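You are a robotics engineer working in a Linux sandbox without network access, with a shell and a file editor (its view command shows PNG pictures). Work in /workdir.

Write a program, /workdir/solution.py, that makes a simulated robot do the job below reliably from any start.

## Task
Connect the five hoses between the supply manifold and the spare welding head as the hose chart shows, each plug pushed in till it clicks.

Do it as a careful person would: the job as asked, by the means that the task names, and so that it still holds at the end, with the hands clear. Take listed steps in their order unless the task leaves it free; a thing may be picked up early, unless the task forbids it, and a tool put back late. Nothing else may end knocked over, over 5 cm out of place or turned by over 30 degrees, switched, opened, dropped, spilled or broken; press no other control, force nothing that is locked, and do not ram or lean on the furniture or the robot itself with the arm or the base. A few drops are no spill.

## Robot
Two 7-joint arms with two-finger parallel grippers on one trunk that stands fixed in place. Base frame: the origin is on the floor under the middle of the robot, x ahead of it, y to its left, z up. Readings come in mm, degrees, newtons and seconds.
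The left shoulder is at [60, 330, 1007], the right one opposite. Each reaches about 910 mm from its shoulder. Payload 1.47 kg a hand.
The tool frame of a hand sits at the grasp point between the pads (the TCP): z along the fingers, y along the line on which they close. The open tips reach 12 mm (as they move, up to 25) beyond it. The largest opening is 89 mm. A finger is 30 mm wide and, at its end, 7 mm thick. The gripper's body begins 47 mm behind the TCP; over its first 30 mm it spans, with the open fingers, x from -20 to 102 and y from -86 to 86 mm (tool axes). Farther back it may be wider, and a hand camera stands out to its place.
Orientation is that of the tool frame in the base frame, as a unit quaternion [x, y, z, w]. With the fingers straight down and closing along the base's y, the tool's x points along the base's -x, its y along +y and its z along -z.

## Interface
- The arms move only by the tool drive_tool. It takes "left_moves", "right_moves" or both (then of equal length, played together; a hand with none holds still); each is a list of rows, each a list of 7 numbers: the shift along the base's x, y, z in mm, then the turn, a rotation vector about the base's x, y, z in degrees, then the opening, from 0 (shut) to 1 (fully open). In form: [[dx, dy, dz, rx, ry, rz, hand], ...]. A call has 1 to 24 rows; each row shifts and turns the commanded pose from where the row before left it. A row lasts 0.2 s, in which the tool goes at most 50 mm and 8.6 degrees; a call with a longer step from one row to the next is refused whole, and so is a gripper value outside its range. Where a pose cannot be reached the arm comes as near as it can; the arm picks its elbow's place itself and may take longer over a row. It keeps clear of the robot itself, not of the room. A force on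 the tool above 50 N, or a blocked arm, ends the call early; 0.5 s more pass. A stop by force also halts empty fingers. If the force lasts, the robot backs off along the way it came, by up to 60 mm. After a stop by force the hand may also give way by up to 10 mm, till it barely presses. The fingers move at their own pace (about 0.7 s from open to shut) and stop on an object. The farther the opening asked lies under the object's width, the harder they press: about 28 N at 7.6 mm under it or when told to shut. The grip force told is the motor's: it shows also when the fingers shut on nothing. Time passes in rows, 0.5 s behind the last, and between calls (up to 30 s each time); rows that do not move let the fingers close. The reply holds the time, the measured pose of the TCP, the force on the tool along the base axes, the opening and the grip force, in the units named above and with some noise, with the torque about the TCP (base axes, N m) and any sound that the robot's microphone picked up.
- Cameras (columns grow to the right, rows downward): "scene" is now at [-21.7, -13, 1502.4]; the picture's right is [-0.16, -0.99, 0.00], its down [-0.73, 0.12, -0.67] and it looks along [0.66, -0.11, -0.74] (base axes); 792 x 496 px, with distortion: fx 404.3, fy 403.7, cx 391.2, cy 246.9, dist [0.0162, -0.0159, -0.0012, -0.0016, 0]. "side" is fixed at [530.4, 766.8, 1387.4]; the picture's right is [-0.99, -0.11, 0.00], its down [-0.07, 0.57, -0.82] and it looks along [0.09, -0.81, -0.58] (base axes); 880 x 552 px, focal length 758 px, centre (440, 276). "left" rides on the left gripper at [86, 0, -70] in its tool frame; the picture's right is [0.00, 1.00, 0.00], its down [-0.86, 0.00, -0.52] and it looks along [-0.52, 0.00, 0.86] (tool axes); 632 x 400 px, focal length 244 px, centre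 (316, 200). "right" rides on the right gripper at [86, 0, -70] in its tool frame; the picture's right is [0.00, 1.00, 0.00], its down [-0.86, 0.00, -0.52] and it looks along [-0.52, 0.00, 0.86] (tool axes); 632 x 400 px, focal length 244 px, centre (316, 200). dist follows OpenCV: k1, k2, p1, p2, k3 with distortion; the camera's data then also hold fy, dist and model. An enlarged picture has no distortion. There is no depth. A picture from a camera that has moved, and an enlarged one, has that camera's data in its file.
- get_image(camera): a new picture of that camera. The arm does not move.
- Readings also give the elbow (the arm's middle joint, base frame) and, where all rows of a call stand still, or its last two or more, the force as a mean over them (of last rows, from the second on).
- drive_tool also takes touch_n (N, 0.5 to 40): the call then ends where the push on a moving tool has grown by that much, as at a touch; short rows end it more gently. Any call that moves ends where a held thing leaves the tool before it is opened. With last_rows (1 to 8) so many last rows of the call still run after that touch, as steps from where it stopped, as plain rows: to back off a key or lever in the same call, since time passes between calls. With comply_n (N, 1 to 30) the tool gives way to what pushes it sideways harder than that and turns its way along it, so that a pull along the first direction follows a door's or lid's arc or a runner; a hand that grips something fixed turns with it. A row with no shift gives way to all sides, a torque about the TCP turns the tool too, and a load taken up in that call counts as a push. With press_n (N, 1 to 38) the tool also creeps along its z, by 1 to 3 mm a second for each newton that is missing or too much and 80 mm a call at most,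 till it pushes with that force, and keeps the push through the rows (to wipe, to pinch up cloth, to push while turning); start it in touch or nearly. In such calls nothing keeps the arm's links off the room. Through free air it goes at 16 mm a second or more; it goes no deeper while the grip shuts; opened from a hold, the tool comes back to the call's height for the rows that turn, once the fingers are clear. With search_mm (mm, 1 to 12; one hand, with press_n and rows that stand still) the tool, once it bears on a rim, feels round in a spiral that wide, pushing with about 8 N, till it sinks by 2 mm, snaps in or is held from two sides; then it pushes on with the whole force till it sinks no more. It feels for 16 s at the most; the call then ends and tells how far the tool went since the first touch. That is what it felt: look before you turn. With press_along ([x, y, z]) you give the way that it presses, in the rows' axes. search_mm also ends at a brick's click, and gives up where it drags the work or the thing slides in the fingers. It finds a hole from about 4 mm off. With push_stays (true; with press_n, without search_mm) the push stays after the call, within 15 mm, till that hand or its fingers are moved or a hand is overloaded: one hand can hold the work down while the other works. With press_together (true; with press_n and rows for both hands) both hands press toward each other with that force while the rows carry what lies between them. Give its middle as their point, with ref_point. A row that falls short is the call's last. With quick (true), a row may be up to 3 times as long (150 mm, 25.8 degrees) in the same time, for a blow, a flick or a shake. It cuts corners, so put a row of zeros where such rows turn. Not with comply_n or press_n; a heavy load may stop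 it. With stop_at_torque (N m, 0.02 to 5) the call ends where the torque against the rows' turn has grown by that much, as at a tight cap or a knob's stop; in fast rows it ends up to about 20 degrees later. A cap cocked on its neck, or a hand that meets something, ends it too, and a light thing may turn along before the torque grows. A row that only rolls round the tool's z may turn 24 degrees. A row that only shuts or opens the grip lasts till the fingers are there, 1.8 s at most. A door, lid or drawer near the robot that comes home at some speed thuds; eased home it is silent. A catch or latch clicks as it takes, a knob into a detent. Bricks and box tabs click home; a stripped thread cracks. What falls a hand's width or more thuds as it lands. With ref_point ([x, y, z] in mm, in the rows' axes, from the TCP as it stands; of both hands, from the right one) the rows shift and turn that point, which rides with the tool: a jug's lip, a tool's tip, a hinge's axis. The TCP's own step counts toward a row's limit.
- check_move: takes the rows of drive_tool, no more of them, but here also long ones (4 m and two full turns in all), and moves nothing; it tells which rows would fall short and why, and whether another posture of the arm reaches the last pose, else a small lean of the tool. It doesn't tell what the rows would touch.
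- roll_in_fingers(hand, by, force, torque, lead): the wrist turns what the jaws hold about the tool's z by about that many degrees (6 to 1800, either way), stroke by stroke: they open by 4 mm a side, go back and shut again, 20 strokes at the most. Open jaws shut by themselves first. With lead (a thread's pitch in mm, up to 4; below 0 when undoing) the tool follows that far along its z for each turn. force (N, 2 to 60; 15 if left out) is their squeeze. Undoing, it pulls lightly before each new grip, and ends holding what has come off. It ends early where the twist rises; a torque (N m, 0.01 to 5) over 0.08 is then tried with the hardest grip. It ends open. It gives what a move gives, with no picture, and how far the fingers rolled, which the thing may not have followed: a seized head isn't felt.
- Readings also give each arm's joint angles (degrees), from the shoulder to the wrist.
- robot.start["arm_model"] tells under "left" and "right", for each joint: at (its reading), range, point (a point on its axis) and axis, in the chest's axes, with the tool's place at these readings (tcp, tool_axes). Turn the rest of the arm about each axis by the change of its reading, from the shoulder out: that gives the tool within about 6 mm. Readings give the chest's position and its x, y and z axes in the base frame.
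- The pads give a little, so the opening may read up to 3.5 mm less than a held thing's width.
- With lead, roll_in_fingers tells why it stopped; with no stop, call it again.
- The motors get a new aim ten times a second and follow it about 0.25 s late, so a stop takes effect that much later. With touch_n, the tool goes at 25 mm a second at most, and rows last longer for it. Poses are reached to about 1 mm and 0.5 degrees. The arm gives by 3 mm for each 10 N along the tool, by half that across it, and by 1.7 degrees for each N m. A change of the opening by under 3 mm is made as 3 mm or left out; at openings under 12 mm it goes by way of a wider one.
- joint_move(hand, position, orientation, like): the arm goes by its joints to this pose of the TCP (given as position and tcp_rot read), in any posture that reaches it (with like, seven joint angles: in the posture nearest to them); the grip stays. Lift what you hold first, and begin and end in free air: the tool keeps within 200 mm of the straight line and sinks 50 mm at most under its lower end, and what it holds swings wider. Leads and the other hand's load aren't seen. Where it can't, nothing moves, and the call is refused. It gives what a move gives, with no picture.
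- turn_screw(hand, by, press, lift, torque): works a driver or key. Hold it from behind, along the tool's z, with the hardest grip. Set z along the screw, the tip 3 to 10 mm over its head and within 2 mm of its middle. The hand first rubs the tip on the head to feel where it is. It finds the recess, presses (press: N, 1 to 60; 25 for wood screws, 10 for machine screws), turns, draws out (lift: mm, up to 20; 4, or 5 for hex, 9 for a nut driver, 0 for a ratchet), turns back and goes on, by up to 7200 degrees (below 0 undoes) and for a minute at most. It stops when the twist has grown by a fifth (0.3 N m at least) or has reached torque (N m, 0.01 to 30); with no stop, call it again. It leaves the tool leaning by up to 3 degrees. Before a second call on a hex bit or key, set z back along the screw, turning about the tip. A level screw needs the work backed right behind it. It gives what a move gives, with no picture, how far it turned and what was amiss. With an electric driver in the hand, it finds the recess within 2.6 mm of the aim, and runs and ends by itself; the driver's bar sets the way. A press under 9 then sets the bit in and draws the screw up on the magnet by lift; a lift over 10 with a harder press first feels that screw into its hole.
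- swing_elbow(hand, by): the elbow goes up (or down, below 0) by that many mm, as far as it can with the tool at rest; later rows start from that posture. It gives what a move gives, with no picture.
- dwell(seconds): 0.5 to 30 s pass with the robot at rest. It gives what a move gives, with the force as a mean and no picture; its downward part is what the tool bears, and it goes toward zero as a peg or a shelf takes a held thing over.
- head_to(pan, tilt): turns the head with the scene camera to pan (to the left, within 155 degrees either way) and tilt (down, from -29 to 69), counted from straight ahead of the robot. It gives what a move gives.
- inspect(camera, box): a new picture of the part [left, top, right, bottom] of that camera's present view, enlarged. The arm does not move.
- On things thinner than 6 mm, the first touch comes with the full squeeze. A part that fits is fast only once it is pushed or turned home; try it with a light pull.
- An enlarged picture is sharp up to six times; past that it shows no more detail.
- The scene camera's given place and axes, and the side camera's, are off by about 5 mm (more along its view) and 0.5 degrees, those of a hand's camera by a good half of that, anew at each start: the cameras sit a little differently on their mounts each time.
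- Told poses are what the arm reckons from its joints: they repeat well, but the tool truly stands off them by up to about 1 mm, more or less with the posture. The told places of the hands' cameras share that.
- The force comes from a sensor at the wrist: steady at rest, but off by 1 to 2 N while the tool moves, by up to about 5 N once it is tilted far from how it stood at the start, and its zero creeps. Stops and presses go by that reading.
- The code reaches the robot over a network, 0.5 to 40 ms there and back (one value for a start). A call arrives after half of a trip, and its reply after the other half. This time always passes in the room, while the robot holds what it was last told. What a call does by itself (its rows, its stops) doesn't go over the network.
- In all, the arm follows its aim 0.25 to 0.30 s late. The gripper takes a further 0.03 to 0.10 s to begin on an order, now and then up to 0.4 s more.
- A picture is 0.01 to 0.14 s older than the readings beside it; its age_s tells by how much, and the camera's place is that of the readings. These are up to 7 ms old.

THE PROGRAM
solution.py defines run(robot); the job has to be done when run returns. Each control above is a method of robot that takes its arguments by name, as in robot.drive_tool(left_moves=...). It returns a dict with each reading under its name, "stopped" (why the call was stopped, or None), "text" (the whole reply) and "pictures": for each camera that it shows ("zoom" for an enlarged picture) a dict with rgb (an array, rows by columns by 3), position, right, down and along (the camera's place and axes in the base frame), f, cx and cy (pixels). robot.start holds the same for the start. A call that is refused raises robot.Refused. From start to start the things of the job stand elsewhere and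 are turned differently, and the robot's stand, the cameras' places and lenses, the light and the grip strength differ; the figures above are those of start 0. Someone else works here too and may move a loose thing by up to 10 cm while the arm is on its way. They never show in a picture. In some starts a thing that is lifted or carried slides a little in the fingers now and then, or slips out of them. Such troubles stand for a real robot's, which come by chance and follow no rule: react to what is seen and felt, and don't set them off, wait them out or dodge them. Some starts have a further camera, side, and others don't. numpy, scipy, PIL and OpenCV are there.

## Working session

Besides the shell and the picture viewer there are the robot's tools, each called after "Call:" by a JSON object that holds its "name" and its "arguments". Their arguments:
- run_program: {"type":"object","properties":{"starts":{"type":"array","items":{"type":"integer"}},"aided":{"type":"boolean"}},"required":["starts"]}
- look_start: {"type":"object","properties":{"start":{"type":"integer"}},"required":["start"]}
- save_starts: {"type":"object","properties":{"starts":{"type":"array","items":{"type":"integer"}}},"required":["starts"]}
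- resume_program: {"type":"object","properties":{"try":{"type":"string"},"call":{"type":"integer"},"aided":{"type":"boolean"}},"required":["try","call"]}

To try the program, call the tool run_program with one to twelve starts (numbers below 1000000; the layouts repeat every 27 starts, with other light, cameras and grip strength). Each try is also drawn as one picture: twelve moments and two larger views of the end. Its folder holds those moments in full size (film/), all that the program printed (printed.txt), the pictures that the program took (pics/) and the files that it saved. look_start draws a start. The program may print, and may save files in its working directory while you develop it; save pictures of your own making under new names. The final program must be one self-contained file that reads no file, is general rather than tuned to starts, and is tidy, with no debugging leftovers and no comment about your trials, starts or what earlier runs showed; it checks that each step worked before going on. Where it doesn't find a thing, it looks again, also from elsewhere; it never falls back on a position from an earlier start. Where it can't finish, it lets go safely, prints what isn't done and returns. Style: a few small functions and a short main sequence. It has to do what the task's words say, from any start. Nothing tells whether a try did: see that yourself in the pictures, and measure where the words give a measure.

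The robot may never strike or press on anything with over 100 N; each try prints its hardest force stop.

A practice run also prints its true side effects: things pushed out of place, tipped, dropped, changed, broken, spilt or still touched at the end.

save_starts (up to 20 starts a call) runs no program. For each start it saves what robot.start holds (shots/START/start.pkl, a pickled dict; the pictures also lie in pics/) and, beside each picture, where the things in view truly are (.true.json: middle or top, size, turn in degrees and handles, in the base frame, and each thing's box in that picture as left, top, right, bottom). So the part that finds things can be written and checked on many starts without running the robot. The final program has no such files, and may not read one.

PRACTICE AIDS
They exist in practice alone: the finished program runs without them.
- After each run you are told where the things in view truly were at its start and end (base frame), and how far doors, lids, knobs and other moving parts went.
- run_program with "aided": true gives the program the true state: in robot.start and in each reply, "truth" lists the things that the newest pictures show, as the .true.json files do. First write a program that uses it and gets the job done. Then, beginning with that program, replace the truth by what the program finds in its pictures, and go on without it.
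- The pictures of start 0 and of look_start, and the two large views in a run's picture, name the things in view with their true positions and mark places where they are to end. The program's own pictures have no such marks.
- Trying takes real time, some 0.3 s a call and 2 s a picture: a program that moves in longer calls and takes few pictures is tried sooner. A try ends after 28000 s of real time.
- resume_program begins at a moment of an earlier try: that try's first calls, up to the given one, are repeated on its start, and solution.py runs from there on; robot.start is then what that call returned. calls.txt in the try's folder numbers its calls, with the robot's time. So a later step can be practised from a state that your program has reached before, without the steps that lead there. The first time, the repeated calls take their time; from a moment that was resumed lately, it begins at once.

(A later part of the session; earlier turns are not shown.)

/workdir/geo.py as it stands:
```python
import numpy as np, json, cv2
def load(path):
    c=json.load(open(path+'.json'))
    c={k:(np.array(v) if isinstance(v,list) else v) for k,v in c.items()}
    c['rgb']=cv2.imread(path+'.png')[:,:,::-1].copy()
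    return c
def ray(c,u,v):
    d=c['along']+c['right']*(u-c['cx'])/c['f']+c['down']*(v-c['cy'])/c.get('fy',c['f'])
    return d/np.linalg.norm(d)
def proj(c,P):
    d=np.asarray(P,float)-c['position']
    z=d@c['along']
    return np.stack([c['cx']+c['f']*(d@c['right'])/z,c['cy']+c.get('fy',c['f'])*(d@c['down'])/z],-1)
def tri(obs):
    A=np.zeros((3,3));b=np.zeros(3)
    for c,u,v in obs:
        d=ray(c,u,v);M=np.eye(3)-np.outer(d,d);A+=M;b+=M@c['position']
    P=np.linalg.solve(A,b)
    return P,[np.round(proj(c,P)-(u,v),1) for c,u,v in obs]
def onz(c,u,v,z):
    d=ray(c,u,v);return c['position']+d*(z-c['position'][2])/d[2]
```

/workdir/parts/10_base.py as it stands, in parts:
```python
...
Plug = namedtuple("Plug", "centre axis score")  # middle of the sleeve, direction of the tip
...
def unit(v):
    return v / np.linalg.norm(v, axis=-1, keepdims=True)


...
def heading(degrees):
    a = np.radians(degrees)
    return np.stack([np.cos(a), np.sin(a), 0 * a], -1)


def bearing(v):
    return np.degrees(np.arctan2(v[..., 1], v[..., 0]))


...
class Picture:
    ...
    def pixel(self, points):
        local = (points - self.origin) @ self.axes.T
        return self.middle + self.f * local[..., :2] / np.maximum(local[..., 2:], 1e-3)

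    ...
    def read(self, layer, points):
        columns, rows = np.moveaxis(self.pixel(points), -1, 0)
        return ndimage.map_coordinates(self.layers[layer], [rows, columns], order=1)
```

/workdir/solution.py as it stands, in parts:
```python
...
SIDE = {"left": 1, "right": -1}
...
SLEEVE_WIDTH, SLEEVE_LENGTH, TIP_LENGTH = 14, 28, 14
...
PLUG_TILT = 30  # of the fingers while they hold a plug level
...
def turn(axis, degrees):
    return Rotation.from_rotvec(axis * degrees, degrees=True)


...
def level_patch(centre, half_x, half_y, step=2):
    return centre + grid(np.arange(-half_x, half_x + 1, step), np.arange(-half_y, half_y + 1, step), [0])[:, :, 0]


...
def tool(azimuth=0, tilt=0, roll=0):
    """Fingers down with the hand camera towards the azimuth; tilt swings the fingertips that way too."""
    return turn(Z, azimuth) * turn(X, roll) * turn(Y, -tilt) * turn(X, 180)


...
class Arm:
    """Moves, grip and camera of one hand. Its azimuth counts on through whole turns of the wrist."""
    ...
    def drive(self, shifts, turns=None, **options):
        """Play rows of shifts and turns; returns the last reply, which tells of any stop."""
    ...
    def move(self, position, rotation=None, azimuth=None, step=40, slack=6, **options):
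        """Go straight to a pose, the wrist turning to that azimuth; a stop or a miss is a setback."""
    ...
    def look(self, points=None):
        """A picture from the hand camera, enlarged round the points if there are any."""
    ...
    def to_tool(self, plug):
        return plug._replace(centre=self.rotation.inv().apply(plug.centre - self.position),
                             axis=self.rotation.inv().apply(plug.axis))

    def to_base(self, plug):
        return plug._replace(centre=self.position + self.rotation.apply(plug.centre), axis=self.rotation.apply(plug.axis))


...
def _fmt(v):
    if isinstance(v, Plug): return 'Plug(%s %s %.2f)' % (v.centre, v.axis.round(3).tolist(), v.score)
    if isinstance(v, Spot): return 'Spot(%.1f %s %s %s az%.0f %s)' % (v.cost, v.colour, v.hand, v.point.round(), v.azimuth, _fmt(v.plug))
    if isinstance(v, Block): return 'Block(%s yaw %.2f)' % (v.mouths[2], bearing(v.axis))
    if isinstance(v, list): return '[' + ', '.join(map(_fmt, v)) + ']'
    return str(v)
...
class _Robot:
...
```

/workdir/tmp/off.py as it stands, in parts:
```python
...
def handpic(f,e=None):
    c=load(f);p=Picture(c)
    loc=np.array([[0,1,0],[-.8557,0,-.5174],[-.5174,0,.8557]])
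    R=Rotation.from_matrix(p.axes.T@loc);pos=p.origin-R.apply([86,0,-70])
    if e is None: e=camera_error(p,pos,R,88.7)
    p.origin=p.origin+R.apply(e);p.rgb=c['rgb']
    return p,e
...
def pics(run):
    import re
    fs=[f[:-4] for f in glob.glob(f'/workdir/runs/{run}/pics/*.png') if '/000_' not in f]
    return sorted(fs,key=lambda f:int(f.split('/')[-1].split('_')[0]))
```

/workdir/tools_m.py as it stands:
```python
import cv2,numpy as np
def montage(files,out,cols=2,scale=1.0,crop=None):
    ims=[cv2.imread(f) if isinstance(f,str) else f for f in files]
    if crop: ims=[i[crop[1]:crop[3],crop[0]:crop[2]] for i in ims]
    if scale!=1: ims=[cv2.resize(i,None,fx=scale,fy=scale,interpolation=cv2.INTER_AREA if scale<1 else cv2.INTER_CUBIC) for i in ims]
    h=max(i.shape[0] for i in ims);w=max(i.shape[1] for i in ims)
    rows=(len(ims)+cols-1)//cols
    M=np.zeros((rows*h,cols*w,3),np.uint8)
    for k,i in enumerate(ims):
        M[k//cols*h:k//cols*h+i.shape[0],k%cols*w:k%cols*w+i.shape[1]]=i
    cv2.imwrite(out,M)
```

```bash
cd /workdir && cat runs/009_start0/printed.txt | cut -c1-200 | head -60; ls runs/009_start0/pics runs/006_start0/pics runs/013_start0/pics; tail -5 runs/009_start0/calls.txt | cut -c1-300
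```

```text
 32.2 left [688.7, 220.5, 820.6] F [0.0, 0.0, -0.1] T [0.01, 0.02, -0.02] gap 13.9 rot [  0.2 -15.4   0. ] []
ins 34.8 left [702.0, 219.8, 819.0] F [-1.1, 0.2, -1.5] T [0.01, 0.09, 0.0] gap 13.9 rot [  0.1 -15.1   0.1] ['stopped in row 10 (left hand): the force on the tool changed by as much as was asked; the
grip 35.8 left [703.0, 220.2, 820.3] F [-0.2, -0.1, 0.2] T [0.02, -0.02, -0.01] gap 21.7 rot [  0.1 -15.1  -0.2] []
 36.5 left [696.4, 220.2, 813.7] F [0.1, -0.1, 0.4] T [0.03, 0.02, 0.01] gap 21.7 rot [ -0.  -15.1  -0.2] []
grip 37.5 left [696.1, 220.0, 813.6] F [-0.8, -0.5, 0.4] T [0.03, 0.02, 0.0] gap 13.9 rot [ -0.  -15.1  -0.2] []
ins 38.6 left [696.1, 219.9, 813.6] F [-6.1, 0.3, 2.2] T [0.02, 0.05, 0.02] gap 13.9 rot [  0.1 -14.9  -0.2] []
ins 39.8 left [696.4, 220.0, 813.7] F [-11.7, 0.1, 4.0] T [0.02, 0.11, 0.01] gap 13.9 rot [ -0.  -14.7  -0.3] []
ins 40.9 left [697.4, 219.8, 813.7] F [-16.0, 0.4, 5.1] T [0.04, 0.11, 0.02] gap 13.9 rot [  0.1 -14.6  -0.2] []
ins 42.1 left [698.1, 220.0, 813.8] F [-19.0, 0.6, 6.4] T [0.04, 0.12, 0.02] gap 13.9 rot [ -0.  -14.4  -0.2] []
ins 43.2 left [701.9, 220.0, 813.7] F [-13.0, 0.0, 4.0] T [0.04, 0.16, 0.01] gap 13.9 rot [ -0.  -14.5  -0.2] ['heard: snap']
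ins 44.4 left [702.0, 220.0, 813.7] F [-17.3, 0.3, 5.5] T [0.05, 0.18, 0.02] gap 13.9 rot [ -0.  -14.4  -0.2] []
ins 45.5 left [702.1, 220.0, 813.8] F [-22.9, 0.8, 7.4] T [0.05, 0.23, 0.04] gap 13.9 rot [  0.1 -14.1  -0.1] []
ins 46.7 left [702.2, 220.0, 813.9] F [-28.4, 0.5, 9.5] T [0.04, 0.31, 0.04] gap 13.9 rot [ -0.  -13.9  -0.2] []
ins 47.9 left [702.6, 219.9, 814.2] F [-33.3, 1.1, 11.5] T [0.06, 0.39, 0.03] gap 13.9 rot [ -0.2 -13.6  -0.1] []
dict_keys(['stopped', 'text', 'clock', 'left_position', 'left_tcp_rot', 'left_contact_force', 'left_mean force', 'left_ft_torque', 'left_finger_gap', 'left_gripper_force', 'left_joint angles', 'left_e
right_elbow: [-8.2, -520.1, 1225.9]
left joints allow a turn about the tool's z of: [210.0, -200.0]
chest position: [-0.7, -0.2, 1007.1]
chest axes: [[1.0, 0.0, 0.001], [0.0, 1.0, 0.0001], [-0.001, -0.0001, 1.0]]
head pan, tilt: [-9.1, 47.9]
   truth [([553.0, 229.0, 754.0], None), ([646.0, 96.0, 747.0], 90), ([718.0, 220.0, 798.0], 91)]
pull 49.1 left [702.5, 220.0, 814.1] F [-28.2, 0.5, 9.3] T [0.04, 0.35, 0.04] gap 13.9 rot [ -0.2 -13.7  -0.1] []
pull 50.2 left [702.4, 219.9, 813.9] F [-19.7, 0.8, 6.2] T [0.02, 0.34, 0.03] gap 13.9 rot [ -0.2 -14.1  -0.1] []
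pull 51.4 left [702.3, 220.0, 813.8] F [-14.2, 0.1, 4.4] T [0.03, 0.27, 0.03] gap 13.9 rot [ -0.2 -14.4  -0.1] []
pull 52.5 left [702.0, 220.0, 813.5] F [-6.0, -0.1, 1.6] T [0.02, 0.19, 0.0] gap 13.9 rot [ -0.2 -14.7  -0.1] []
pull 53.7 left [701.9, 220.0, 813.4] F [-0.2, -0.6, 0.3] T [0.03, 0.13, 0.0] gap 13.9 rot [ -0.2 -14.9  -0.1] []
pull 54.8 left [701.8, 220.0, 813.3] F [5.4, -0.9, 0.3] T [0.02, 0.05, -0.01] gap 13.9 rot [ -0.2 -15.2  -0.1] []
pull 56.0 left [700.4, 220.2, 813.2] F [10.4, -0.5, 0.2] T [0.02, 0.04, -0.01] gap 13.9 rot [ -0.2 -15.4  -0.1] []
   truth [([552.0, 229.0, 754.0], None), ([646.0, 96.0, 747.0], 90), ([716.0, 220.0, 797.0], 93)]
grip 57.4 left [700.4, 220.1, 813.3] F [0.1, 0.0, 0.2] T [0.01, 0.04, 0.01] gap 29.4 rot [ -0.2 -15.3  -0.1] []
 59.0 left [676.3, 220.6, 893.5] F [0.0, -0.2, 0.1] T [0.04, 0.01, 0.01] gap 29.4 rot [ -0.2 -15.1   0. ] []
 61.1 left [500.3, 419.7, 949.6] F [-0.2, 0.1, 0.2] T [0.0, -0.03, 0.0] gap 29.4 rot [ -0.2 -15.1  -0.1] []
   truth [([552.0, 229.0, 754.0], None), ([646.0, 96.0, 747.0], 90), ([716.0, 220.0, 797.0], 92)]
runs/006_start0/pics:
000_left.json
000_left.png
000_right.json
000_right.png
000_scene.json
000_scene.png
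000_side.json
000_side.png
010_side.json
010_side.png
012_side.json
012_side.png
015_side.json
015_side.png
017_side.json
017_side.png
020_side.json
020_side.png
022_side.json
022_side.png
025_zoom.json
025_zoom.png
026_side.json
026_side.png
028_zoom.json
028_zoom.png
030_zoom.json
030_zoom.png
040_zoom.json
040_zoom.png
041_side.json
041_side.png
048_left.json
048_left.png
050_side.json
050_side.png
053_side.json
053_side.png
054_zoom.json
054_zoom.png

runs/009_start0/pics:
049_side.json
049_side.png
058_side.json
058_side.png
062_left.json
062_left.png
064_side.json
064_side.png
065_zoom.json
065_zoom.png

runs/013_start0/pics:
000_left.json
000_left.png
000_right.json
000_right.png
000_scene.json
000_scene.png
000_side.json
000_side.png
008_scene.json
008_scene.png
009_zoom.json
009_zoom.png
010_zoom.json
010_zoom.png
012_left.json
012_left.png
014_zoom.json
014_zoom.png
017_zoom.json
017_zoom.png
019_zoom.json
019_zoom.png
49 59.0 s drive_tool
50 59.0 s get_image
51 61.1 s drive_tool
52 61.1 s get_image
53 61.1 s inspect
```

```bash
cd /workdir && cat runs/007_start0/printed.txt | cut -c1-330 | head -40; head -22 runs/008_start0/printed.txt | cut -c1-200
```

```text
 32.3 left [688.2, 220.1, 818.9] F [-0.2, 0.0, -0.2] T [0.0, 0.0, -0.02] gap 13.9 27.7 q [50, 45, -47, 99, 45, 39, -17] None []
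search 37.1 left [705.9, 220.2, 820.2] F [-1.5, 0.1, -0.4] T [0.01, 0.08, -0.09] gap 13.9 27.8 q [44, 50, -46, 87, 41, 52, -13] stopped in row 2 (left hand): it sank and bears again, or is held from two sides; the commanded pose is now the measured one ['the left tool went since the first touch: [11.1, 0.0, 1.2]', 'stopped in ro
clock: 37.1
left_position: [705.9, 220.2, 820.2]
left_tcp_rot: [0.997, -0.005, 0.079, -0.003]
left_contact_force: [-1.5, 0.1, -0.4]
left_mean force: [-9.22, -0.02, 1.83]
left_ft_torque: [0.01, 0.08, -0.09]
left_finger_gap: 13.9
left_gripper_force: 27.8
left_joint angles: [44.3, 49.7, -46.2, 86.9, 41.2, 51.6, -13.2]
left_elbow: [263.1, 185.1, 1169.1]
right_position: [400.9, -399.6, 999.7]
right_tcp_rot: [0.001, 1.0, 0.0, 0.0]
right_contact_force: [0.0, 0.3, 0.1]
right_mean force: [0.0, 0.18, 0.23]
right_ft_torque: [-0.05, 0.0, 0.01]
right_finger_gap: 88.7
right_gripper_force: 0.1
right_joint angles: [58.5, -48.3, -52.5, 132.9, -36.6, 83.1, -157.2]
right_elbow: [-8.2, -520.1, 1225.9]
left joints allow a turn about the tool's z of: [210.0, -200.0]
the left tool went since the first touch: [11.1, 0.0, 1.2]
chest position: [0.0, -0.1, 1006.9]
chest axes: [[1.0, 0.0, 0.0], [0.0, 1.0, 0.0], [0.0, 0.0, 1.0]]
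head pan, tilt: [-9.1, 47.9]
stopped in row 2 (left hand): it sank and bears again, or is held from two sides; the commanded pose is now the measured one
   truth [([550.0, 229.0, 754.0], None), ([645.0, 98.0, 747.0], 90), ([714.0, 220.0, 798.0], 90)]
pull 38.5 left [705.8, 220.2, 820.2] F [2.7, -0.2, -1.2] T [0.01, 0.01, -0.1] gap 13.9 28.0 q [44, 50, -46, 87, 41, 51, -13] None []
pull 39.9 left [703.9, 220.0, 820.0] F [2.4, -0.6, -0.1] T [0.02, -0.05, -0.01] gap 13.9 28.5 q [45, 49, -46, 88, 41, 51, -13] None []
pull 41.2 left [702.7, 220.0, 820.2] F [3.3, -0.7, -0.2] T [0.03, -0.04, -0.01] gap 13.9 28.2 q [45, 49, -46, 88, 41, 51, -13] None []
pull 42.6 left [701.7, 220.2, 820.0] F [3.2, -0.5, -0.4] T [0.03, -0.08, 0.0] gap 13.9 28.0 q [45, 49, -46, 89, 41, 51, -13] None []
pull 43.9 left [698.4, 219.8, 820.1] F [-0.6, -0.4, 0.3] T [0.05, -0.01, 0.0] gap 13.9 27.9 q [46, 48, -46, 89, 41, 51, -13] None []
pull 45.3 left [697.6, 220.1, 820.0] F [-0.2, -0.3, 0.2] T [0.06, -0.02, 0.01] gap 13.9 27.9 q [46, 48, -46, 90, 41, 50, -13] None []
grip 46.2 left [697.6, 220.1, 820.0] F [0.0, -0.4, 0.4] T [0.07, 0.02, 0.01] gap 29.4 0.0 q [46, 48, -46, 90, 41, 50, -13] None []
 47.8 left [677.3, 220.0, 899.7] F [0.0, -0.2, 0.2] T [0.03, 0.01, 0.01] gap 29.4 0.1 q [51, 39, -52, 92, 34, 56, -10] None []
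 49.9 left [499.6, 420.0, 950.4] F [0.0, -0.8, 0.2] T [0.11, 0.0, 0.01] gap 29.4 0.1 q [104, 18, -120, 131, 24, 51, -30] None []
   truth [([544.0, 227.0, 745.0], None), ([646.0, 98.0, 747.0], 90), ([706.0, 204.0, 747.0], 86)]
 32.2 left [688.7, 220.5, 820.6] F [0.0, 0.0, -0.1] T [0.01, 0.02, -0.02] gap 13.9 rot [  0.2 -15.4   0. ] []
ins 33.3 left [690.0, 219.6, 820.0] F [-0.2, 0.0, -0.1] T [0.01, 0.0, -0.01] gap 13.9 rot [  0.2 -15.3   0. ] []
ins 34.5 left [692.1, 220.2, 819.9] F [-0.2, 0.1, 0.0] T [-0.01, -0.01, -0.01] gap 13.9 rot [  0.2 -15.3   0. ] []
ins 35.6 left [693.9, 220.1, 820.1] F [-0.2, -0.1, -0.1] T [0.03, -0.01, 0.01] gap 13.9 rot [  0.2 -15.3   0. ] []
ins 36.8 left [695.8, 219.9, 819.6] F [-1.2, 0.0, -0.5] T [0.05, 0.05, 0.01] gap 13.9 rot [  0.2 -15.2   0. ] []
ins 37.9 left [696.8, 219.9, 819.7] F [-4.2, 0.3, -0.4] T [0.05, 0.12, 0.02] gap 13.9 rot [  0.2 -15.1   0. ] []
ins 39.1 left [697.8, 219.9, 819.6] F [-6.4, 0.0, 0.4] T [0.02, 0.14, 0.0] gap 13.9 rot [  0.2 -14.9  -0.1] []
ins 40.2 left [700.7, 219.8, 819.7] F [-4.0, 0.2, 0.3] T [-0.01, 0.07, -0.01] gap 13.9 rot [  0.2 -15.1  -0.1] []
ins 41.4 left [701.3, 219.9, 819.6] F [-7.0, 0.3, 0.6] T [-0.01, 0.11, 0.0] gap 13.9 rot [  0.2 -14.8  -0.1] []
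ins 42.6 left [702.2, 219.7, 819.3] F [-11.0, 0.4, 1.5] T [0.02, 0.19, 0.01] gap 13.9 rot [  0.2 -14.6   0. ] []
ins 43.7 left [703.2, 220.0, 819.0] F [-15.2, 0.7, 2.5] T [0.03, 0.25, 0.02] gap 13.9 rot [  0.2 -14.4   0. ] []
ins 45.2 left [703.7, 220.1, 818.8] F [-18.7, 0.9, 4.8] T [0.06, 0.32, 0.0] gap 13.9 rot [  0.1 -14.   -0.1] []
ins 46.3 left [704.1, 220.0, 818.7] F [-22.7, 0.8, 5.9] T [0.12, 0.43, -0.04] gap 13.9 rot [ -0.  -13.7  -0.1] []
ins 47.5 left [704.4, 219.9, 818.7] F [-26.5, 0.8, 6.7] T [0.09, 0.49, 0.13] gap 13.9 rot [  0.1 -13.6  -0.1] []
ins 48.6 left [704.5, 220.1, 818.8] F [-32.2, 2.1, 8.4] T [0.05, 0.52, -0.15] gap 13.9 rot [ -0.  -13.2  -0.3] []
   truth [([549.0, 228.0, 753.0], None), ([645.0, 99.0, 747.0], 90), ([713.0, 220.0, 797.0], 92)]
pull 49.8 left [704.4, 220.1, 818.6] F [-23.6, 2.3, 5.1] T [0.04, 0.44, -0.22] gap 13.9 rot [ -0.  -13.6  -0.5] []
pull 51.0 left [704.3, 220.0, 818.5] F [-17.9, 1.2, 3.4] T [0.04, 0.37, -0.04] gap 13.9 rot [ -0.  -13.8  -0.3] []
pull 52.1 left [704.2, 220.0, 818.4] F [-12.6, 0.6, 1.3] T [0.05, 0.29, -0.11] gap 13.9 rot [  0.1 -14.1  -0.2] []
pull 53.3 left [704.0, 220.0, 818.3] F [-4.6, 0.8, -1.7] T [0.06, 0.2, -0.12] gap 13.9 rot [  0.1 -14.5  -0.1] []
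pull 54.4 left [703.8, 220.0, 818.3] F [1.4, 0.2, -5.8] T [0.03, 0.12, -0.03] gap 13.9 rot [ -0.  -14.8  -0.2] []
pull 55.6 left [703.6, 220.1, 818.3] F [5.7, -0.6, -6.5] T [0.01, 0.08, -0.07] gap 13.9 rot [ -0.  -15.1  -0.2] []
```

```bash
cd /workdir && cat > tmp/f.py <<'E'
from off import *
P=pics('014_start0')
ims=[cv2.resize(cv2.imread(P[k]+'.png')[40:400,236:396],None,fx=2.5,fy=2.5,interpolation=cv2.INTER_CUBIC) for k in (14,51,57,83)]
print([load(P[k])['f'] for k in (14,12)])
montage(ims,'tmp/a.png',4,1)
E
rm -f tmp/a.png; python3 tmp/f.py
```

```text
[707.8, 516.8]
```

View /workdir/tmp/a.png

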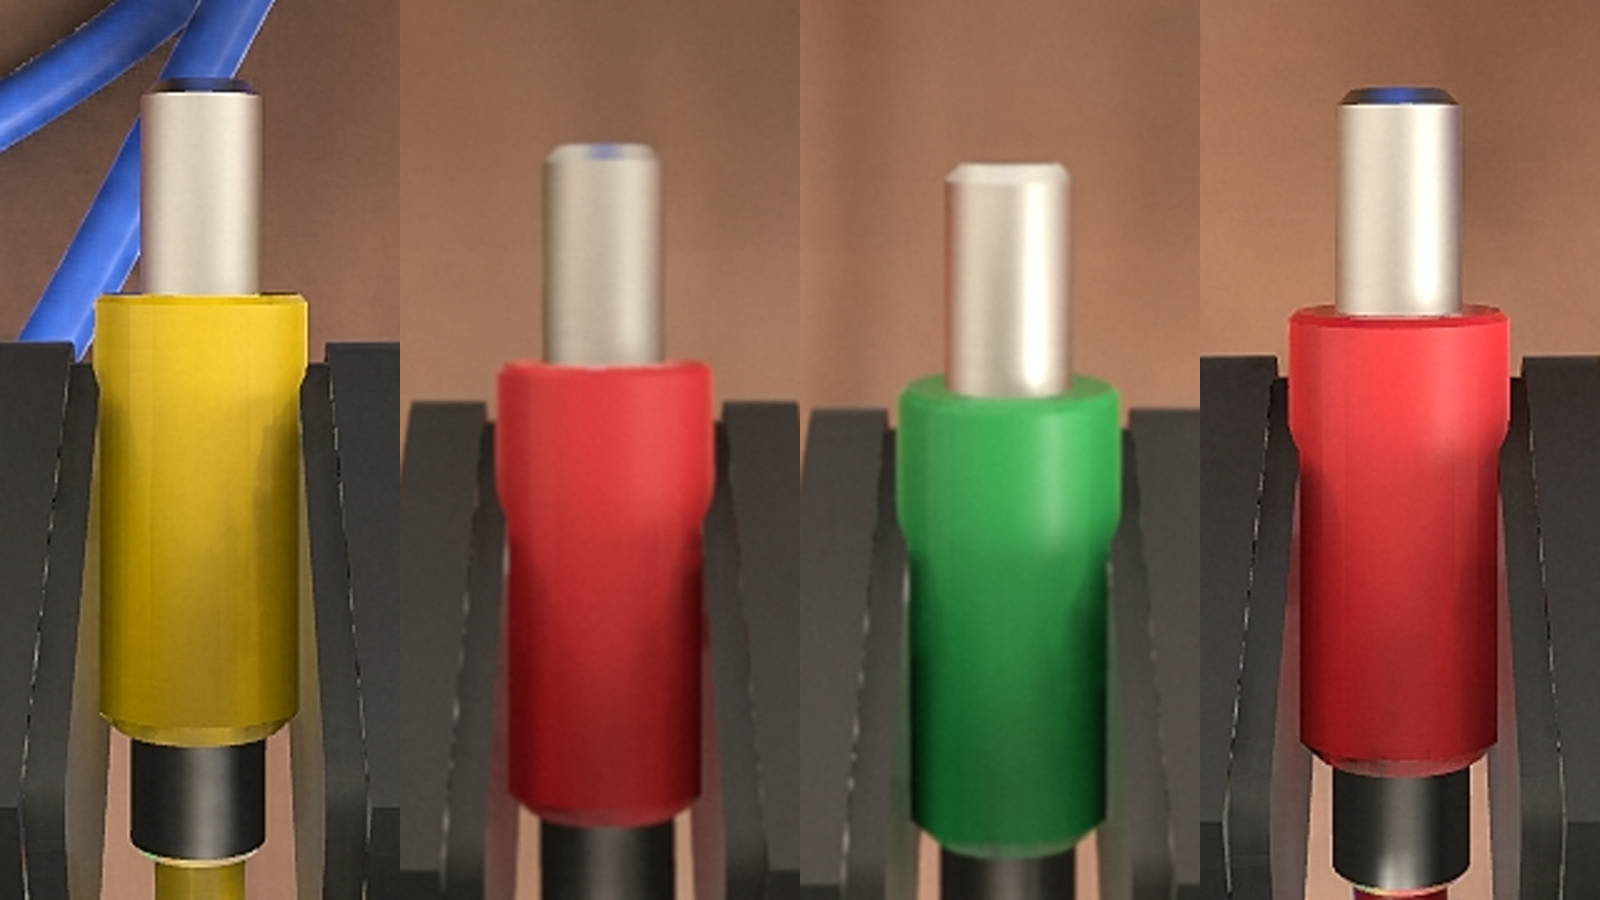

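```bash
cd /workdir && cat > tmp/f.py <<'E'
import pickle,json,glob
s=pickle.load(open('shots/0/start.pkl','rb'))
for j in s['arm_model']['left']['joints'] if 'joints' in s['arm_model']['left'] else [s['arm_model']['left']]: print(j)
print(s['arm_model']['left'].keys() if isinstance(s['arm_model']['left'],dict) else '')
for f in glob.glob('shots/0/pics/*scene.true.json'):
    for t in json.load(open(f))['things']: print(t)
E
python3 tmp/f.py | cut -c1-260; grep -n "truth\|Truth\|truly" -i runs/014_start0/calls.txt | head -3
```

```text
{'at': [82.92, -36.64, -50.09, 126.56, -27.75, 80.2, -135.78], 'range': [[-175.0, 175.0], [-116.0, 118.0], [-175.0, 175.0], [-3.0, 181.0], [-175.0, 175.0], [-95.0, 178.0], [-175.0, 175.0]], 'point': [[60.0, 330.0, 0.0], [60.0, 330.0, 0.0], [38.4, 503.5, 235.1]
dict_keys(['at', 'range', 'point', 'axis', 'slides', 'tcp', 'tool_axes'])
{'name': 'blue hose', 'centre': [695.0, 156.0, 746.0], 'corners': [[647.0, 262.0, 748.0], [620.0, 234.0, 749.0], [784.0, 46.0, 747.0], [789.0, 59.0, 747.0]], 'top_z': 750.0, 'box': [235, 212, 320, 271]}
{'name': 'blue hose plug', 'centre': [771.0, 22.0, 747.0], 'size': [14.0, 14.0, 42.0], 'yaw': -30.0, 'tilt': 90, 'foot_top_z': [740.0, 754.0], 'box': [319, 212, 338, 219]}
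{'name': 'blue hose plug', 'centre': [731.0, 43.0, 747.0], 'size': [14.0, 14.0, 42.0], 'yaw': 149.0, 'tilt': 90, 'foot_top_z': [740.0, 754.0], 'box': [312, 224, 331, 231]}
{'name': 'red hose', 'centre': [672.0, -244.0, 744.0], 'corners': [[647.0, -126.0, 747.0], [639.0, -357.0, 743.0], [677.0, -360.0, 743.0], [687.0, -102.0, 747.0]], 'top_z': 747.0, 'box': [381, 222, 485, 244]}
{'name': 'red hose plug', 'centre': [634.0, -102.0, 747.0], 'size': [14.0, 14.0, 42.0], 'yaw': -150.0, 'tilt': 90, 'foot_top_z': [740.0, 754.0], 'box': [377, 242, 394, 254]}
{'name': 'red hose plug', 'centre': [673.0, -79.0, 747.0], 'size': [14.0, 14.0, 42.0], 'yaw': 37.0, 'tilt': 90, 'foot_top_z': [740.0, 754.0], 'box': [366, 231, 382, 244]}
{'name': 'green hose', 'centre': [630.0, 154.0, 744.0], 'corners': [[622.0, 275.0, 743.0], [590.0, 268.0, 743.0], [635.0, 16.0, 747.0], [680.0, 25.0, 747.0]], 'top_z': 747.0, 'box': [223, 240, 336, 286]}
{'name': 'green hose plug', 'centre': [686.0, -1.0, 747.0], 'size': [14.0, 14.0, 42.0], 'yaw': -36.0, 'tilt': 90, 'foot_top_z': [740.0, 754.0], 'box': [330, 235, 350, 243]}
{'name': 'green hose plug', 'centre': [641.0, -11.0, 747.0], 'size': [14.0, 14.0, 42.0], 'yaw': -126.0, 'tilt': 90, 'foot_top_z': [740.0, 754.0], 'box': [335, 248, 356, 256]}
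{'name': 'yellow hose', 'centre': [570.0, -135.0, 744.0], 'corners': [[574.0, 3.0, 747.0], [528.0, -4.0, 747.0], [570.0, -257.0, 743.0], [602.0, -252.0, 743.0]], 'top_z': 747.0, 'box': [345, 249, 453, 289]}
{'name': 'yellow hose plug', 'centre': [525.0, 23.0, 747.0], 'size': [14.0, 14.0, 42.0], 'yaw': 48.0, 'tilt': 90, 'foot_top_z': [740.0, 754.0], 'box': [328, 286, 350, 295]}
{'name': 'yellow hose plug', 'centre': [570.0, 29.0, 747.0], 'size': [14.0, 14.0, 42.0], 'yaw': 151.0, 'tilt': 90, 'foot_top_z': [740.0, 754.0], 'box': [324, 271, 345, 279]}
{'name': 'white hose', 'centre': [781.0, -374.0, 744.0], 'corners': [[897.0, -337.0, 743.0], [643.0, -375.0, 747.0], [651.0, -421.0, 747.0], [903.0, -369.0, 743.0]], 'top_z': 747.0, 'box': [465, 181, 505, 232]}
{'name': 'white hose plug', 'centre': [625.0, -425.0, 747.0], 'size': [14.0, 14.0, 42.0], 'yaw': -92.0, 'tilt': 90, 'foot_top_z': [740.0, 754.0], 'box': [502, 227, 515, 242]}
{'name': 'white hose plug', 'centre': [617.0, -380.0, 747.0], 'size': [14.0, 14.0, 42.0], 'yaw': 100.0, 'tilt': 90, 'foot_top_z': [740.0, 754.0], 'box': [487, 231, 499, 247]}
```

```bash
cd /workdir && cat > tmp/newfit.py <<'E'
def fit_sleeve2(pictures, colour, plug, free=(-11, 11), prior=(0.01,0.3), dbg=None):
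    marks = np.array([(along, 7 * side, 0.4, 0, side, 0) for along in np.linspace(*free, 8) for side in (1, -1)]
                     + [(14 * end, across, 5.8, end, 0, 0) for across in (-2.5, -1, 1, 2.5) for end in (1, -1)])
    origins = np.array([picture.origin for picture in pictures])[:, None]

    def outline(change):
        centre, axis = plug.centre + change[:3], unit(plug.axis + change[3:])
        across = unit(np.cross(origins - centre, axis))
        frames = np.concatenate([axis + 0 * across, across, np.cross(axis, across)], 1)
        return centre + marks[:, :3] @ frames, marks[:, 3:] @ frames

    def misses(change):
        return np.r_[((outline(change)[0] - edges) * normals).sum(-1).ravel(), change * np.repeat(stiff, 3)]

    change = np.zeros(6)
    for reach, layers in ((4, [colour]), (2, [colour]), (1, "rgb"), (0.6, "rgb")):
        stiff=np.array(prior)*(1 if layers=='rgb' else 10)
        points, outward = outline(change)
        steps = np.arange(-reach, reach, 0.02)
        lines = points[:, :, None] + steps[:, None] * outward[:, :, None]
        profiles = np.array([[picture.read(layer, line) for picture, line in zip(pictures, lines)] for layer in layers])
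        slopes = ndimage.gaussian_filter1d(profiles, 8 * reach, order=1, mode="nearest")
        edges = points + steps[(np.linalg.norm(slopes, axis=0) if layers == "rgb" else -slopes[0]).argmax(-1), None] * outward
        rays = unit(edges - origins)
        normals = unit(outward - (outward * rays).sum(-1, keepdims=True) * rays)
        fit = least_squares(misses, change, loss="cauchy", f_scale=reach / 5)
        change = fit.x
    if dbg is not None: dbg.append((edges,fit.fun))
    return Plug(plug.centre + change[:3], unit(plug.axis + change[3:]), np.mean(abs(fit.fun[:-6]) < 0.3))
E
cat > tmp/f.py <<'E'
from off import *
exec(open('tmp/newfit.py').read())
np.set_printoptions(precision=2,suppress=True,linewidth=200)
P=pics('014_start0')
E={'l':np.array([-0.5,1.25,-0.75]),'r':np.array([2.25,0,-1.75])}
def show(p,T): 
    c=p.centre+7*p.axis; print('  c',c,'tilt %.1f yaw %.1f sc %.2f'%(90+np.degrees(np.arcsin(p.axis[2])),bearing(p.axis),p.score),' err',c-T[:3],'%.1f'%(90+np.degrees(np.arcsin(p.axis[2]))-T[3]))
air=[((12,13),'l','yellow',(664,4,917,90),-2),((18,19),'r','yellow',(663,-2,916,88),2),((24,25),'l','yellow',(667,-13,912,89),-5),((38,39),'r','red',(662,26,922.5,85),10),((49,50),'r','red',(665,1,922,92),0),((55,56),'r','green',(661,0,915,85),1),((61,62),'l','green',(665,2.5,909,78),-1),((73,74),'r','red',(664,5,885.5,58.5),3),((81,82),'l','red',(659,-33.5,874,77),-20),((44,45),'l','red',(655,10,894,59),20)]
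for ks,h,c,T,yaw in air:
    ps=[handpic(P[k],E[h])[0] for k in ks]
    ax=heading(yaw)*np.sin(np.radians(T[3]+4))-np.cos(np.radians(T[3]+4))*Z
    print(ks,h,end='');show(fit_sleeve2(ps,c,Plug(np.array(T[:3])-7*ax+[1,-1,2],ax,0)),T)
hand=[(14,'l','yellow',(681,125,795,87)),(20,'r','yellow',(681,-209,800,91)),(26,'l','yellow',(682,125,799,90)),(40,'r','red',(681,-111,798,91)),(51,'r','red',(681,-112,800,87)),(57,'r','green',(680,-161,802,93)),(63,'l','green',(681,317,802,92)),(83,'l','red',(681,221,798,90))]
ims=[]
for k,h,c,T in hand:
    p=handpic(P[k],E[h])[0];d=[]
    print(k,h,end='');show(fit_sleeve2([p],c,Plug(np.array([675,T[1],798.]),X,0),(9.5,12.5),dbg=d),T)
    im=cv2.resize(p.rgb[:,:,::-1],None,fx=2,fy=2)
    for q in p.pixel(d[0][0][0]): cv2.circle(im,tuple(((q+.5)*2).astype(int)),1,(255,255,255),-1)
    ims.append(im[200:800,500:770])
montage(ims,'tmp/a.png',8,.9)
E
rm -f tmp/a.png; python3 tmp/f.py
```

```text
(12, 13) l  c [664.42   4.1  918.99] tilt 90.2 yaw -2.1 sc 0.96  err [0.42 0.1  1.99] 0.2
(18, 19) r  c [664.88  -2.81 915.52] tilt 88.3 yaw 1.9 sc 0.96  err [ 1.88 -0.81 -0.48] 0.3
(24, 25) l  c [668.07 -13.02 911.04] tilt 90.7 yaw -5.9 sc 0.79  err [ 1.07 -0.02 -0.96] 1.7
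(38, 39) r  c [663.83  25.72 921.96] tilt 86.2 yaw 9.5 sc 0.73  err [ 1.83 -0.28 -0.54] 1.2
(49, 50) r  c [666.19   0.74 920.57] tilt 90.4 yaw -0.2 sc 0.77  err [ 1.19 -0.26 -1.43] -1.6
(55, 56) r  c [660.84  -2.94 921.3 ] tilt 75.6 yaw 2.8 sc 0.77  err [-0.16 -2.94  6.3 ] -9.4
(61, 62) l  c [666.53   2.17 907.29] tilt 87.1 yaw 0.1 sc 0.58  err [ 1.53 -0.33 -1.71] 9.1
(73, 74) r  c [665.67   3.27 887.47] tilt 61.1 yaw 2.5 sc 0.90  err [ 1.67 -1.73  1.97] 2.6
(81, 82) l  c [660.09 -33.34 873.58] tilt 79.0 yaw -20.6 sc 0.85  err [ 1.09  0.16 -0.42] 2.0
(44, 45) l  c [655.66  10.3  896.2 ] tilt 62.8 yaw 13.5 sc 0.88  err [0.66 0.3  2.2 ] 3.8
14 l  c [682.13 125.2  795.2 ] tilt 88.3 yaw -1.6 sc 0.96  err [1.13 0.2  0.2 ] 1.3
20 r  c [ 682.69 -209.2   800.4 ] tilt 91.5 yaw -0.6 sc 1.00  err [ 1.69 -0.2   0.4 ] 0.5
26 l  c [683.72 124.38 798.88] tilt 96.3 yaw -0.3 sc 1.00  err [ 1.72 -0.62 -0.12] 6.3
40 r  c [ 681.78 -111.26  797.06] tilt 88.9 yaw 0.3 sc 1.00  err [ 0.78 -0.26 -0.94] -2.1
51 r  c [ 682.24 -112.66  799.23] tilt 86.4 yaw 0.8 sc 0.88  err [ 1.24 -0.66 -0.77] -0.6
57 r  c [ 681.96 -161.16  803.03] tilt 93.5 yaw 0.6 sc 0.83  err [ 1.96 -0.16  1.03] 0.5
63 l  c [682.04 316.7  801.2 ] tilt 89.7 yaw -0.5 sc 0.88  err [ 1.04 -0.3  -0.8 ] -2.3
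83 l  c [682.4  221.01 798.18] tilt 90.8 yaw -1.7 sc 0.96  err [1.4  0.01 0.18] 0.8
```

```bash
cd /workdir && cat > tmp/exp1.py <<'E'

def run(robot):
    robot=_Robot(robot)
    st=dict(robot.start); st['pictures']={h:robot.get_image(camera=h)['pictures'][h] for h in SIDE}; robot.start=st
    arm=Arm(robot,'left'); arm.opening=0; arm.camera_error=np.array([-0.5,1.25,-0.75])
    mouth=np.array([725.6,123.9,797.7]); axis=X
    def see(tag):
        was=arm.to_base(Plug(np.array([9.,0,15.5]),np.array([.866,0,.5]),0))
        pic=arm.look(level_patch(was.centre,20,12))
        p=fit_sleeve2([pic],'yellow',was,(9.5,12.5)); print(tag,pic.f,_fmt(p),_fmt(arm.to_tool(p))); return arm.to_tool(p)
    held=see('first')
    def pose(depth, offset=(0, 0),pitch=0):
        level = tool(bearing(axis), PLUG_TILT)
        rotation = turn(Y,-pitch)*Rotation.align_vectors([axis], [level.apply(held.axis*[1,0,1])])[0] * level
        tip = held.centre + (SLEEVE_LENGTH / 2 + TIP_LENGTH) * held.axis
        return mouth + depth * axis + offset[0] * np.cross(Z, axis) + offset[1] * Z - rotation.apply(tip), rotation
    def rows(*r,**k):
        return arm.drive(np.array(r,float),**k)
    arm.move(*pose(-4),step=8)
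    for dz in (4.5,3,1.5,0,-1.5,-3,-4.5):
        arm.move(*pose(-3,(0,dz)),step=8)
        print('poke',dz,arm.position-pose(0)[0])
        rows([2,0,0],[2,0,0],[2,0,0]); print('   ->',arm.position-pose(0)[0],arm.force)
        rows([-6,0,0])
    held=see('after pokes')
    for pitch in (0,5,-5):
        arm.move(*pose(-3,pitch=pitch),step=8)
        arm.move(*pose(-3,pitch=pitch),step=8)
        f0=arm.force
        for i in range(12):
            f=arm.force-f0
            r=rows(np.array([1.5,f[1]/4,f[2]/4]),[1.5,0,0]); print('push',pitch,arm.position-pose(0,pitch=pitch)[0],arm.force-f0,r['left_ft_torque'])
            if 'snap' in r['text'] or (arm.force-f0)[0]<-34: break
        see('pushed')
        for i in range(20):
            f=arm.force-f0
            r=rows(np.array([-1.5,f[1]/4,f[2]/4]),[-1.5,0,0]); print('pull',pitch,arm.position-pose(0,pitch=pitch)[0],arm.force-f0,r['left_ft_torque'])
            if (arm.position-pose(0,pitch=pitch)[0])[0]<-3 or r['stopped'] or (arm.force-f0)[0]>40: break
        held=see('pulled')
        if (arm.position-pose(0,pitch=pitch)[0])[0]>0: break
E
cat parts/[0-9]*.py tmp/newfit.py tmp/exp1.py > solution.py; sed -n 45,52p runs/014_start0/calls.txt
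```

```text
45 73.9 s drive_tool
46 77.9 s drive_tool
47 83.7 s drive_tool
48 87.0 s drive_tool
49 87.0 s inspect
50 88.4 s drive_tool
51 91.8 s drive_tool
52 92.5 s drive_tool
```

Call:
{"name": "resume_program", "arguments": {"try": "014_start0", "call": 49, "aided": true}}

```text
start 0: the program ran to its end; ended at 165 s after 91 calls; force stops 0; side effects: yellow hose b is still touched; picture: runs/015_start0/film.png
truly, at the start (base frame, mm): blue hose middle [695.0, 156.0, 746.0]; blue hose plug middle [771.0, 22.0, 747.0], turned -30.0 degrees; blue hose plug middle [731.0, 43.0, 747.0], turned 149.0 degrees; red hose middle [672.0, -244.0, 744.0]; red hose plug middle [634.0, -102.0, 747.0], turned -150.0 degrees; red hose plug middle [673.0, -79.0, 747.0], turned 37.0 degrees; green hose middle [630.0, 154.0, 744.0]; green hose plug middle [686.0, -1.0, 747.0], turned -36.0 degrees; green hose plug middle [641.0, -11.0, 747.0], turned -126.0 degrees; yellow hose middle [570.0, -135.0, 744.0]; yellow hose plug middle [525.0, 23.0, 747.0], turned 48.0 degrees; yellow hose plug middle [570.0, 29.0, 747.0], turned 151.0 degrees; white hose middle [781.0, -374.0, 744.0]; white hose plug middle [625.0, -425.0, 747.0], turned -92.0 degrees; white hose plug middle [617.0, -380.0, 747.0], turned 100.0 degrees
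truly, at the end (base frame, mm): blue hose middle [695.0, 156.0, 746.0]; blue hose plug middle [771.0, 22.0, 747.0], turned -36.0 degrees; blue hose plug middle [731.0, 43.0, 747.0], turned 149.0 degrees; red hose middle [672.0, -244.0, 744.0]; red hose plug middle [634.0, -102.0, 747.0], turned -150.0 degrees; red hose plug middle [673.0, -79.0, 747.0], turned 37.0 degrees; green hose middle [630.0, 154.0, 744.0]; green hose plug middle [686.0, -1.0, 747.0], turned 2.0 degrees; green hose plug middle [641.0, -11.0, 747.0], turned 4.0 degrees; yellow hose middle [541.0, 70.0, 770.0]; yellow hose plug middle [574.0, 238.0, 747.0], turned -17.0 degrees; yellow hose plug middle [699.0, 122.0, 802.0], turned -90.0 degrees; white hose middle [781.0, -374.0, 744.0]; white hose plug middle [625.0, -425.0, 747.0], turned -92.0 degrees; white hose plug middle [617.0, -380.0, 747.0], turned 100.0 degrees; hose chart middle [978.0, 158.0, 873.0], turned -92.0 degrees
 1.2] -> [700.6, 123.9, 812.4] F[-22.3, 0.0, 0.1] gap13.6 q[12, 38, 7, 98, -28, 24, 40] ['heard: snap']
push -5 [15.68 -0.26 -1.01] [-22.2   0.3  -0.1] [0.01, 0.2, 0.01]
      .80 inspect {'camera': 'left', 'box': [289, 203, 342, 286]} p8 [('y', [718.0, 124.0, 798.0], 88)]
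pushed 1176.8 Plug([710.28 124.14 794.95] [1.0, -0.004, -0.03] 0.96) Plug([ 1.98 -0.19 19.86] [0.906, 0.001, 0.423] 0.96)
      .81 t155 l n2 d[-3.   0.1 -0. ] -> [700.5, 124.0, 812.2] F[-15.6, -1.5, 0.0] gap13.6 q[13, 38, 6, 99, -28, 24, 40] 
pull -5 [15.58 -0.16 -1.21] [-15.5  -1.2  -0.2] [-0.01, 0.21, -0.02]
      .82 t156 l n2 d[-3.  -0.3 -0. ] -> [700.4, 124.0, 812.1] F[-8.0, -3.2, 0.0] gap13.6 q[13, 38, 6, 99, -28, 23, 41] 
pull -5 [15.48 -0.16 -1.31] [-7.9 -2.9 -0.2] [-0.03, 0.21, -0.07]
      .83 t157 l n2 d[-3.  -0.7 -0. ] -> [700.4, 124.0, 812.0] F[-1.0, -3.8, -1.6] gap13.6 q[13, 37, 6, 99, -28, 23, 41] 
pull -5 [15.48 -0.16 -1.41] [-0.9 -3.5 -1.8] [-0.03, 0.21, -0.08]
      .84 t158 l n2 d[-3.  -0.9 -0.4] -> [700.3, 124.0, 811.9] F[6.1, -4.4, -4.1] gap13.6 q[12, 37, 8, 99, -30, 23, 42] 
pull -5 [15.38 -0.16 -1.51] [ 6.2 -4.1 -4.3] [-0.03, 0.22, -0.1]
      .85 t159 l n2 d[-3.  -1.  -1.1] -> [699.5, 123.9, 812.0] F[10.0, -4.1, -4.4] gap13.6 q[12, 37, 7, 100, -30, 22, 43] 
pull -5 [14.58 -0.26 -1.41] [10.1 -3.8 -4.6] [-0.05, 0.2, -0.12]
      .86 t160 l n2 d[-3.  -1.  -1.2] -> [697.2, 123.8, 811.9] F[10.0, -3.3, -2.8] gap13.6 q[12, 37, 7, 100, -31, 22, 43] 
pull -5 [12.28 -0.36 -1.51] [10.1 -3.  -3. ] [-0.02, 0.19, -0.08]
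      .87 t161 l n2 d[-3.  -0.8 -0.8] -> [691.9, 123.7, 812.0] F[3.3, -1.3, 0.1] gap13.6 q[13, 36, 7, 102, -31, 22, 44] 
pull -5 [ 6.98 -0.46 -1.41] [ 3.4 -1.  -0.1] [0.03, 0.19, -0.01]
      .88 t162 l n2 d[-3.  -0.2 -0. ] -> [688.2, 123.6, 812.1] F[1.4, 1.7, -1.2] gap13.6 q[13, 36, 6, 102, -31, 22, 44] ['heard: pop']
pull -5 [ 3.28 -0.56 -1.31] [ 1.5  2.  -1.4] [0.02, 0.26, 0.07]
      .89 t163 l n2 d[-3.   0.5 -0.4] -> [684.4, 123.3, 813.6] F[0.0, -0.3, 0.1] gap13.6 q[13, 35, 6, 104, -32, 20, 45] 
pull -5 [-0.52 -0.86  0.19] [ 0.1  0.  -0.1] [0.05, 0.02, 0.03]
      .90 t165 l n2 d[-3.  0. -0.] -> [681.7, 122.4, 814.9] F[-0.1, 0.1, 0.1] gap13.6 q[13, 34, 6, 104, -32, 20, 45] 
pull -5 [-3.22 -1.76  1.49] [ 0.   0.4 -0.1] [-0.02, 0.0, 0.0]
      .91 inspect {'camera': 'left', 'box': [289, 202, 342, 287]} p9 [('y', [699.0, 122.0, 802.0], 90)]
pulled 1149.1 Plug([691.6  122.44 798.16] [0.98, 0.0, -0.197] 0.83) Plug([ 1.91 -0.04 19.35] [0.806, -0.0, 0.592] 0.83)
```

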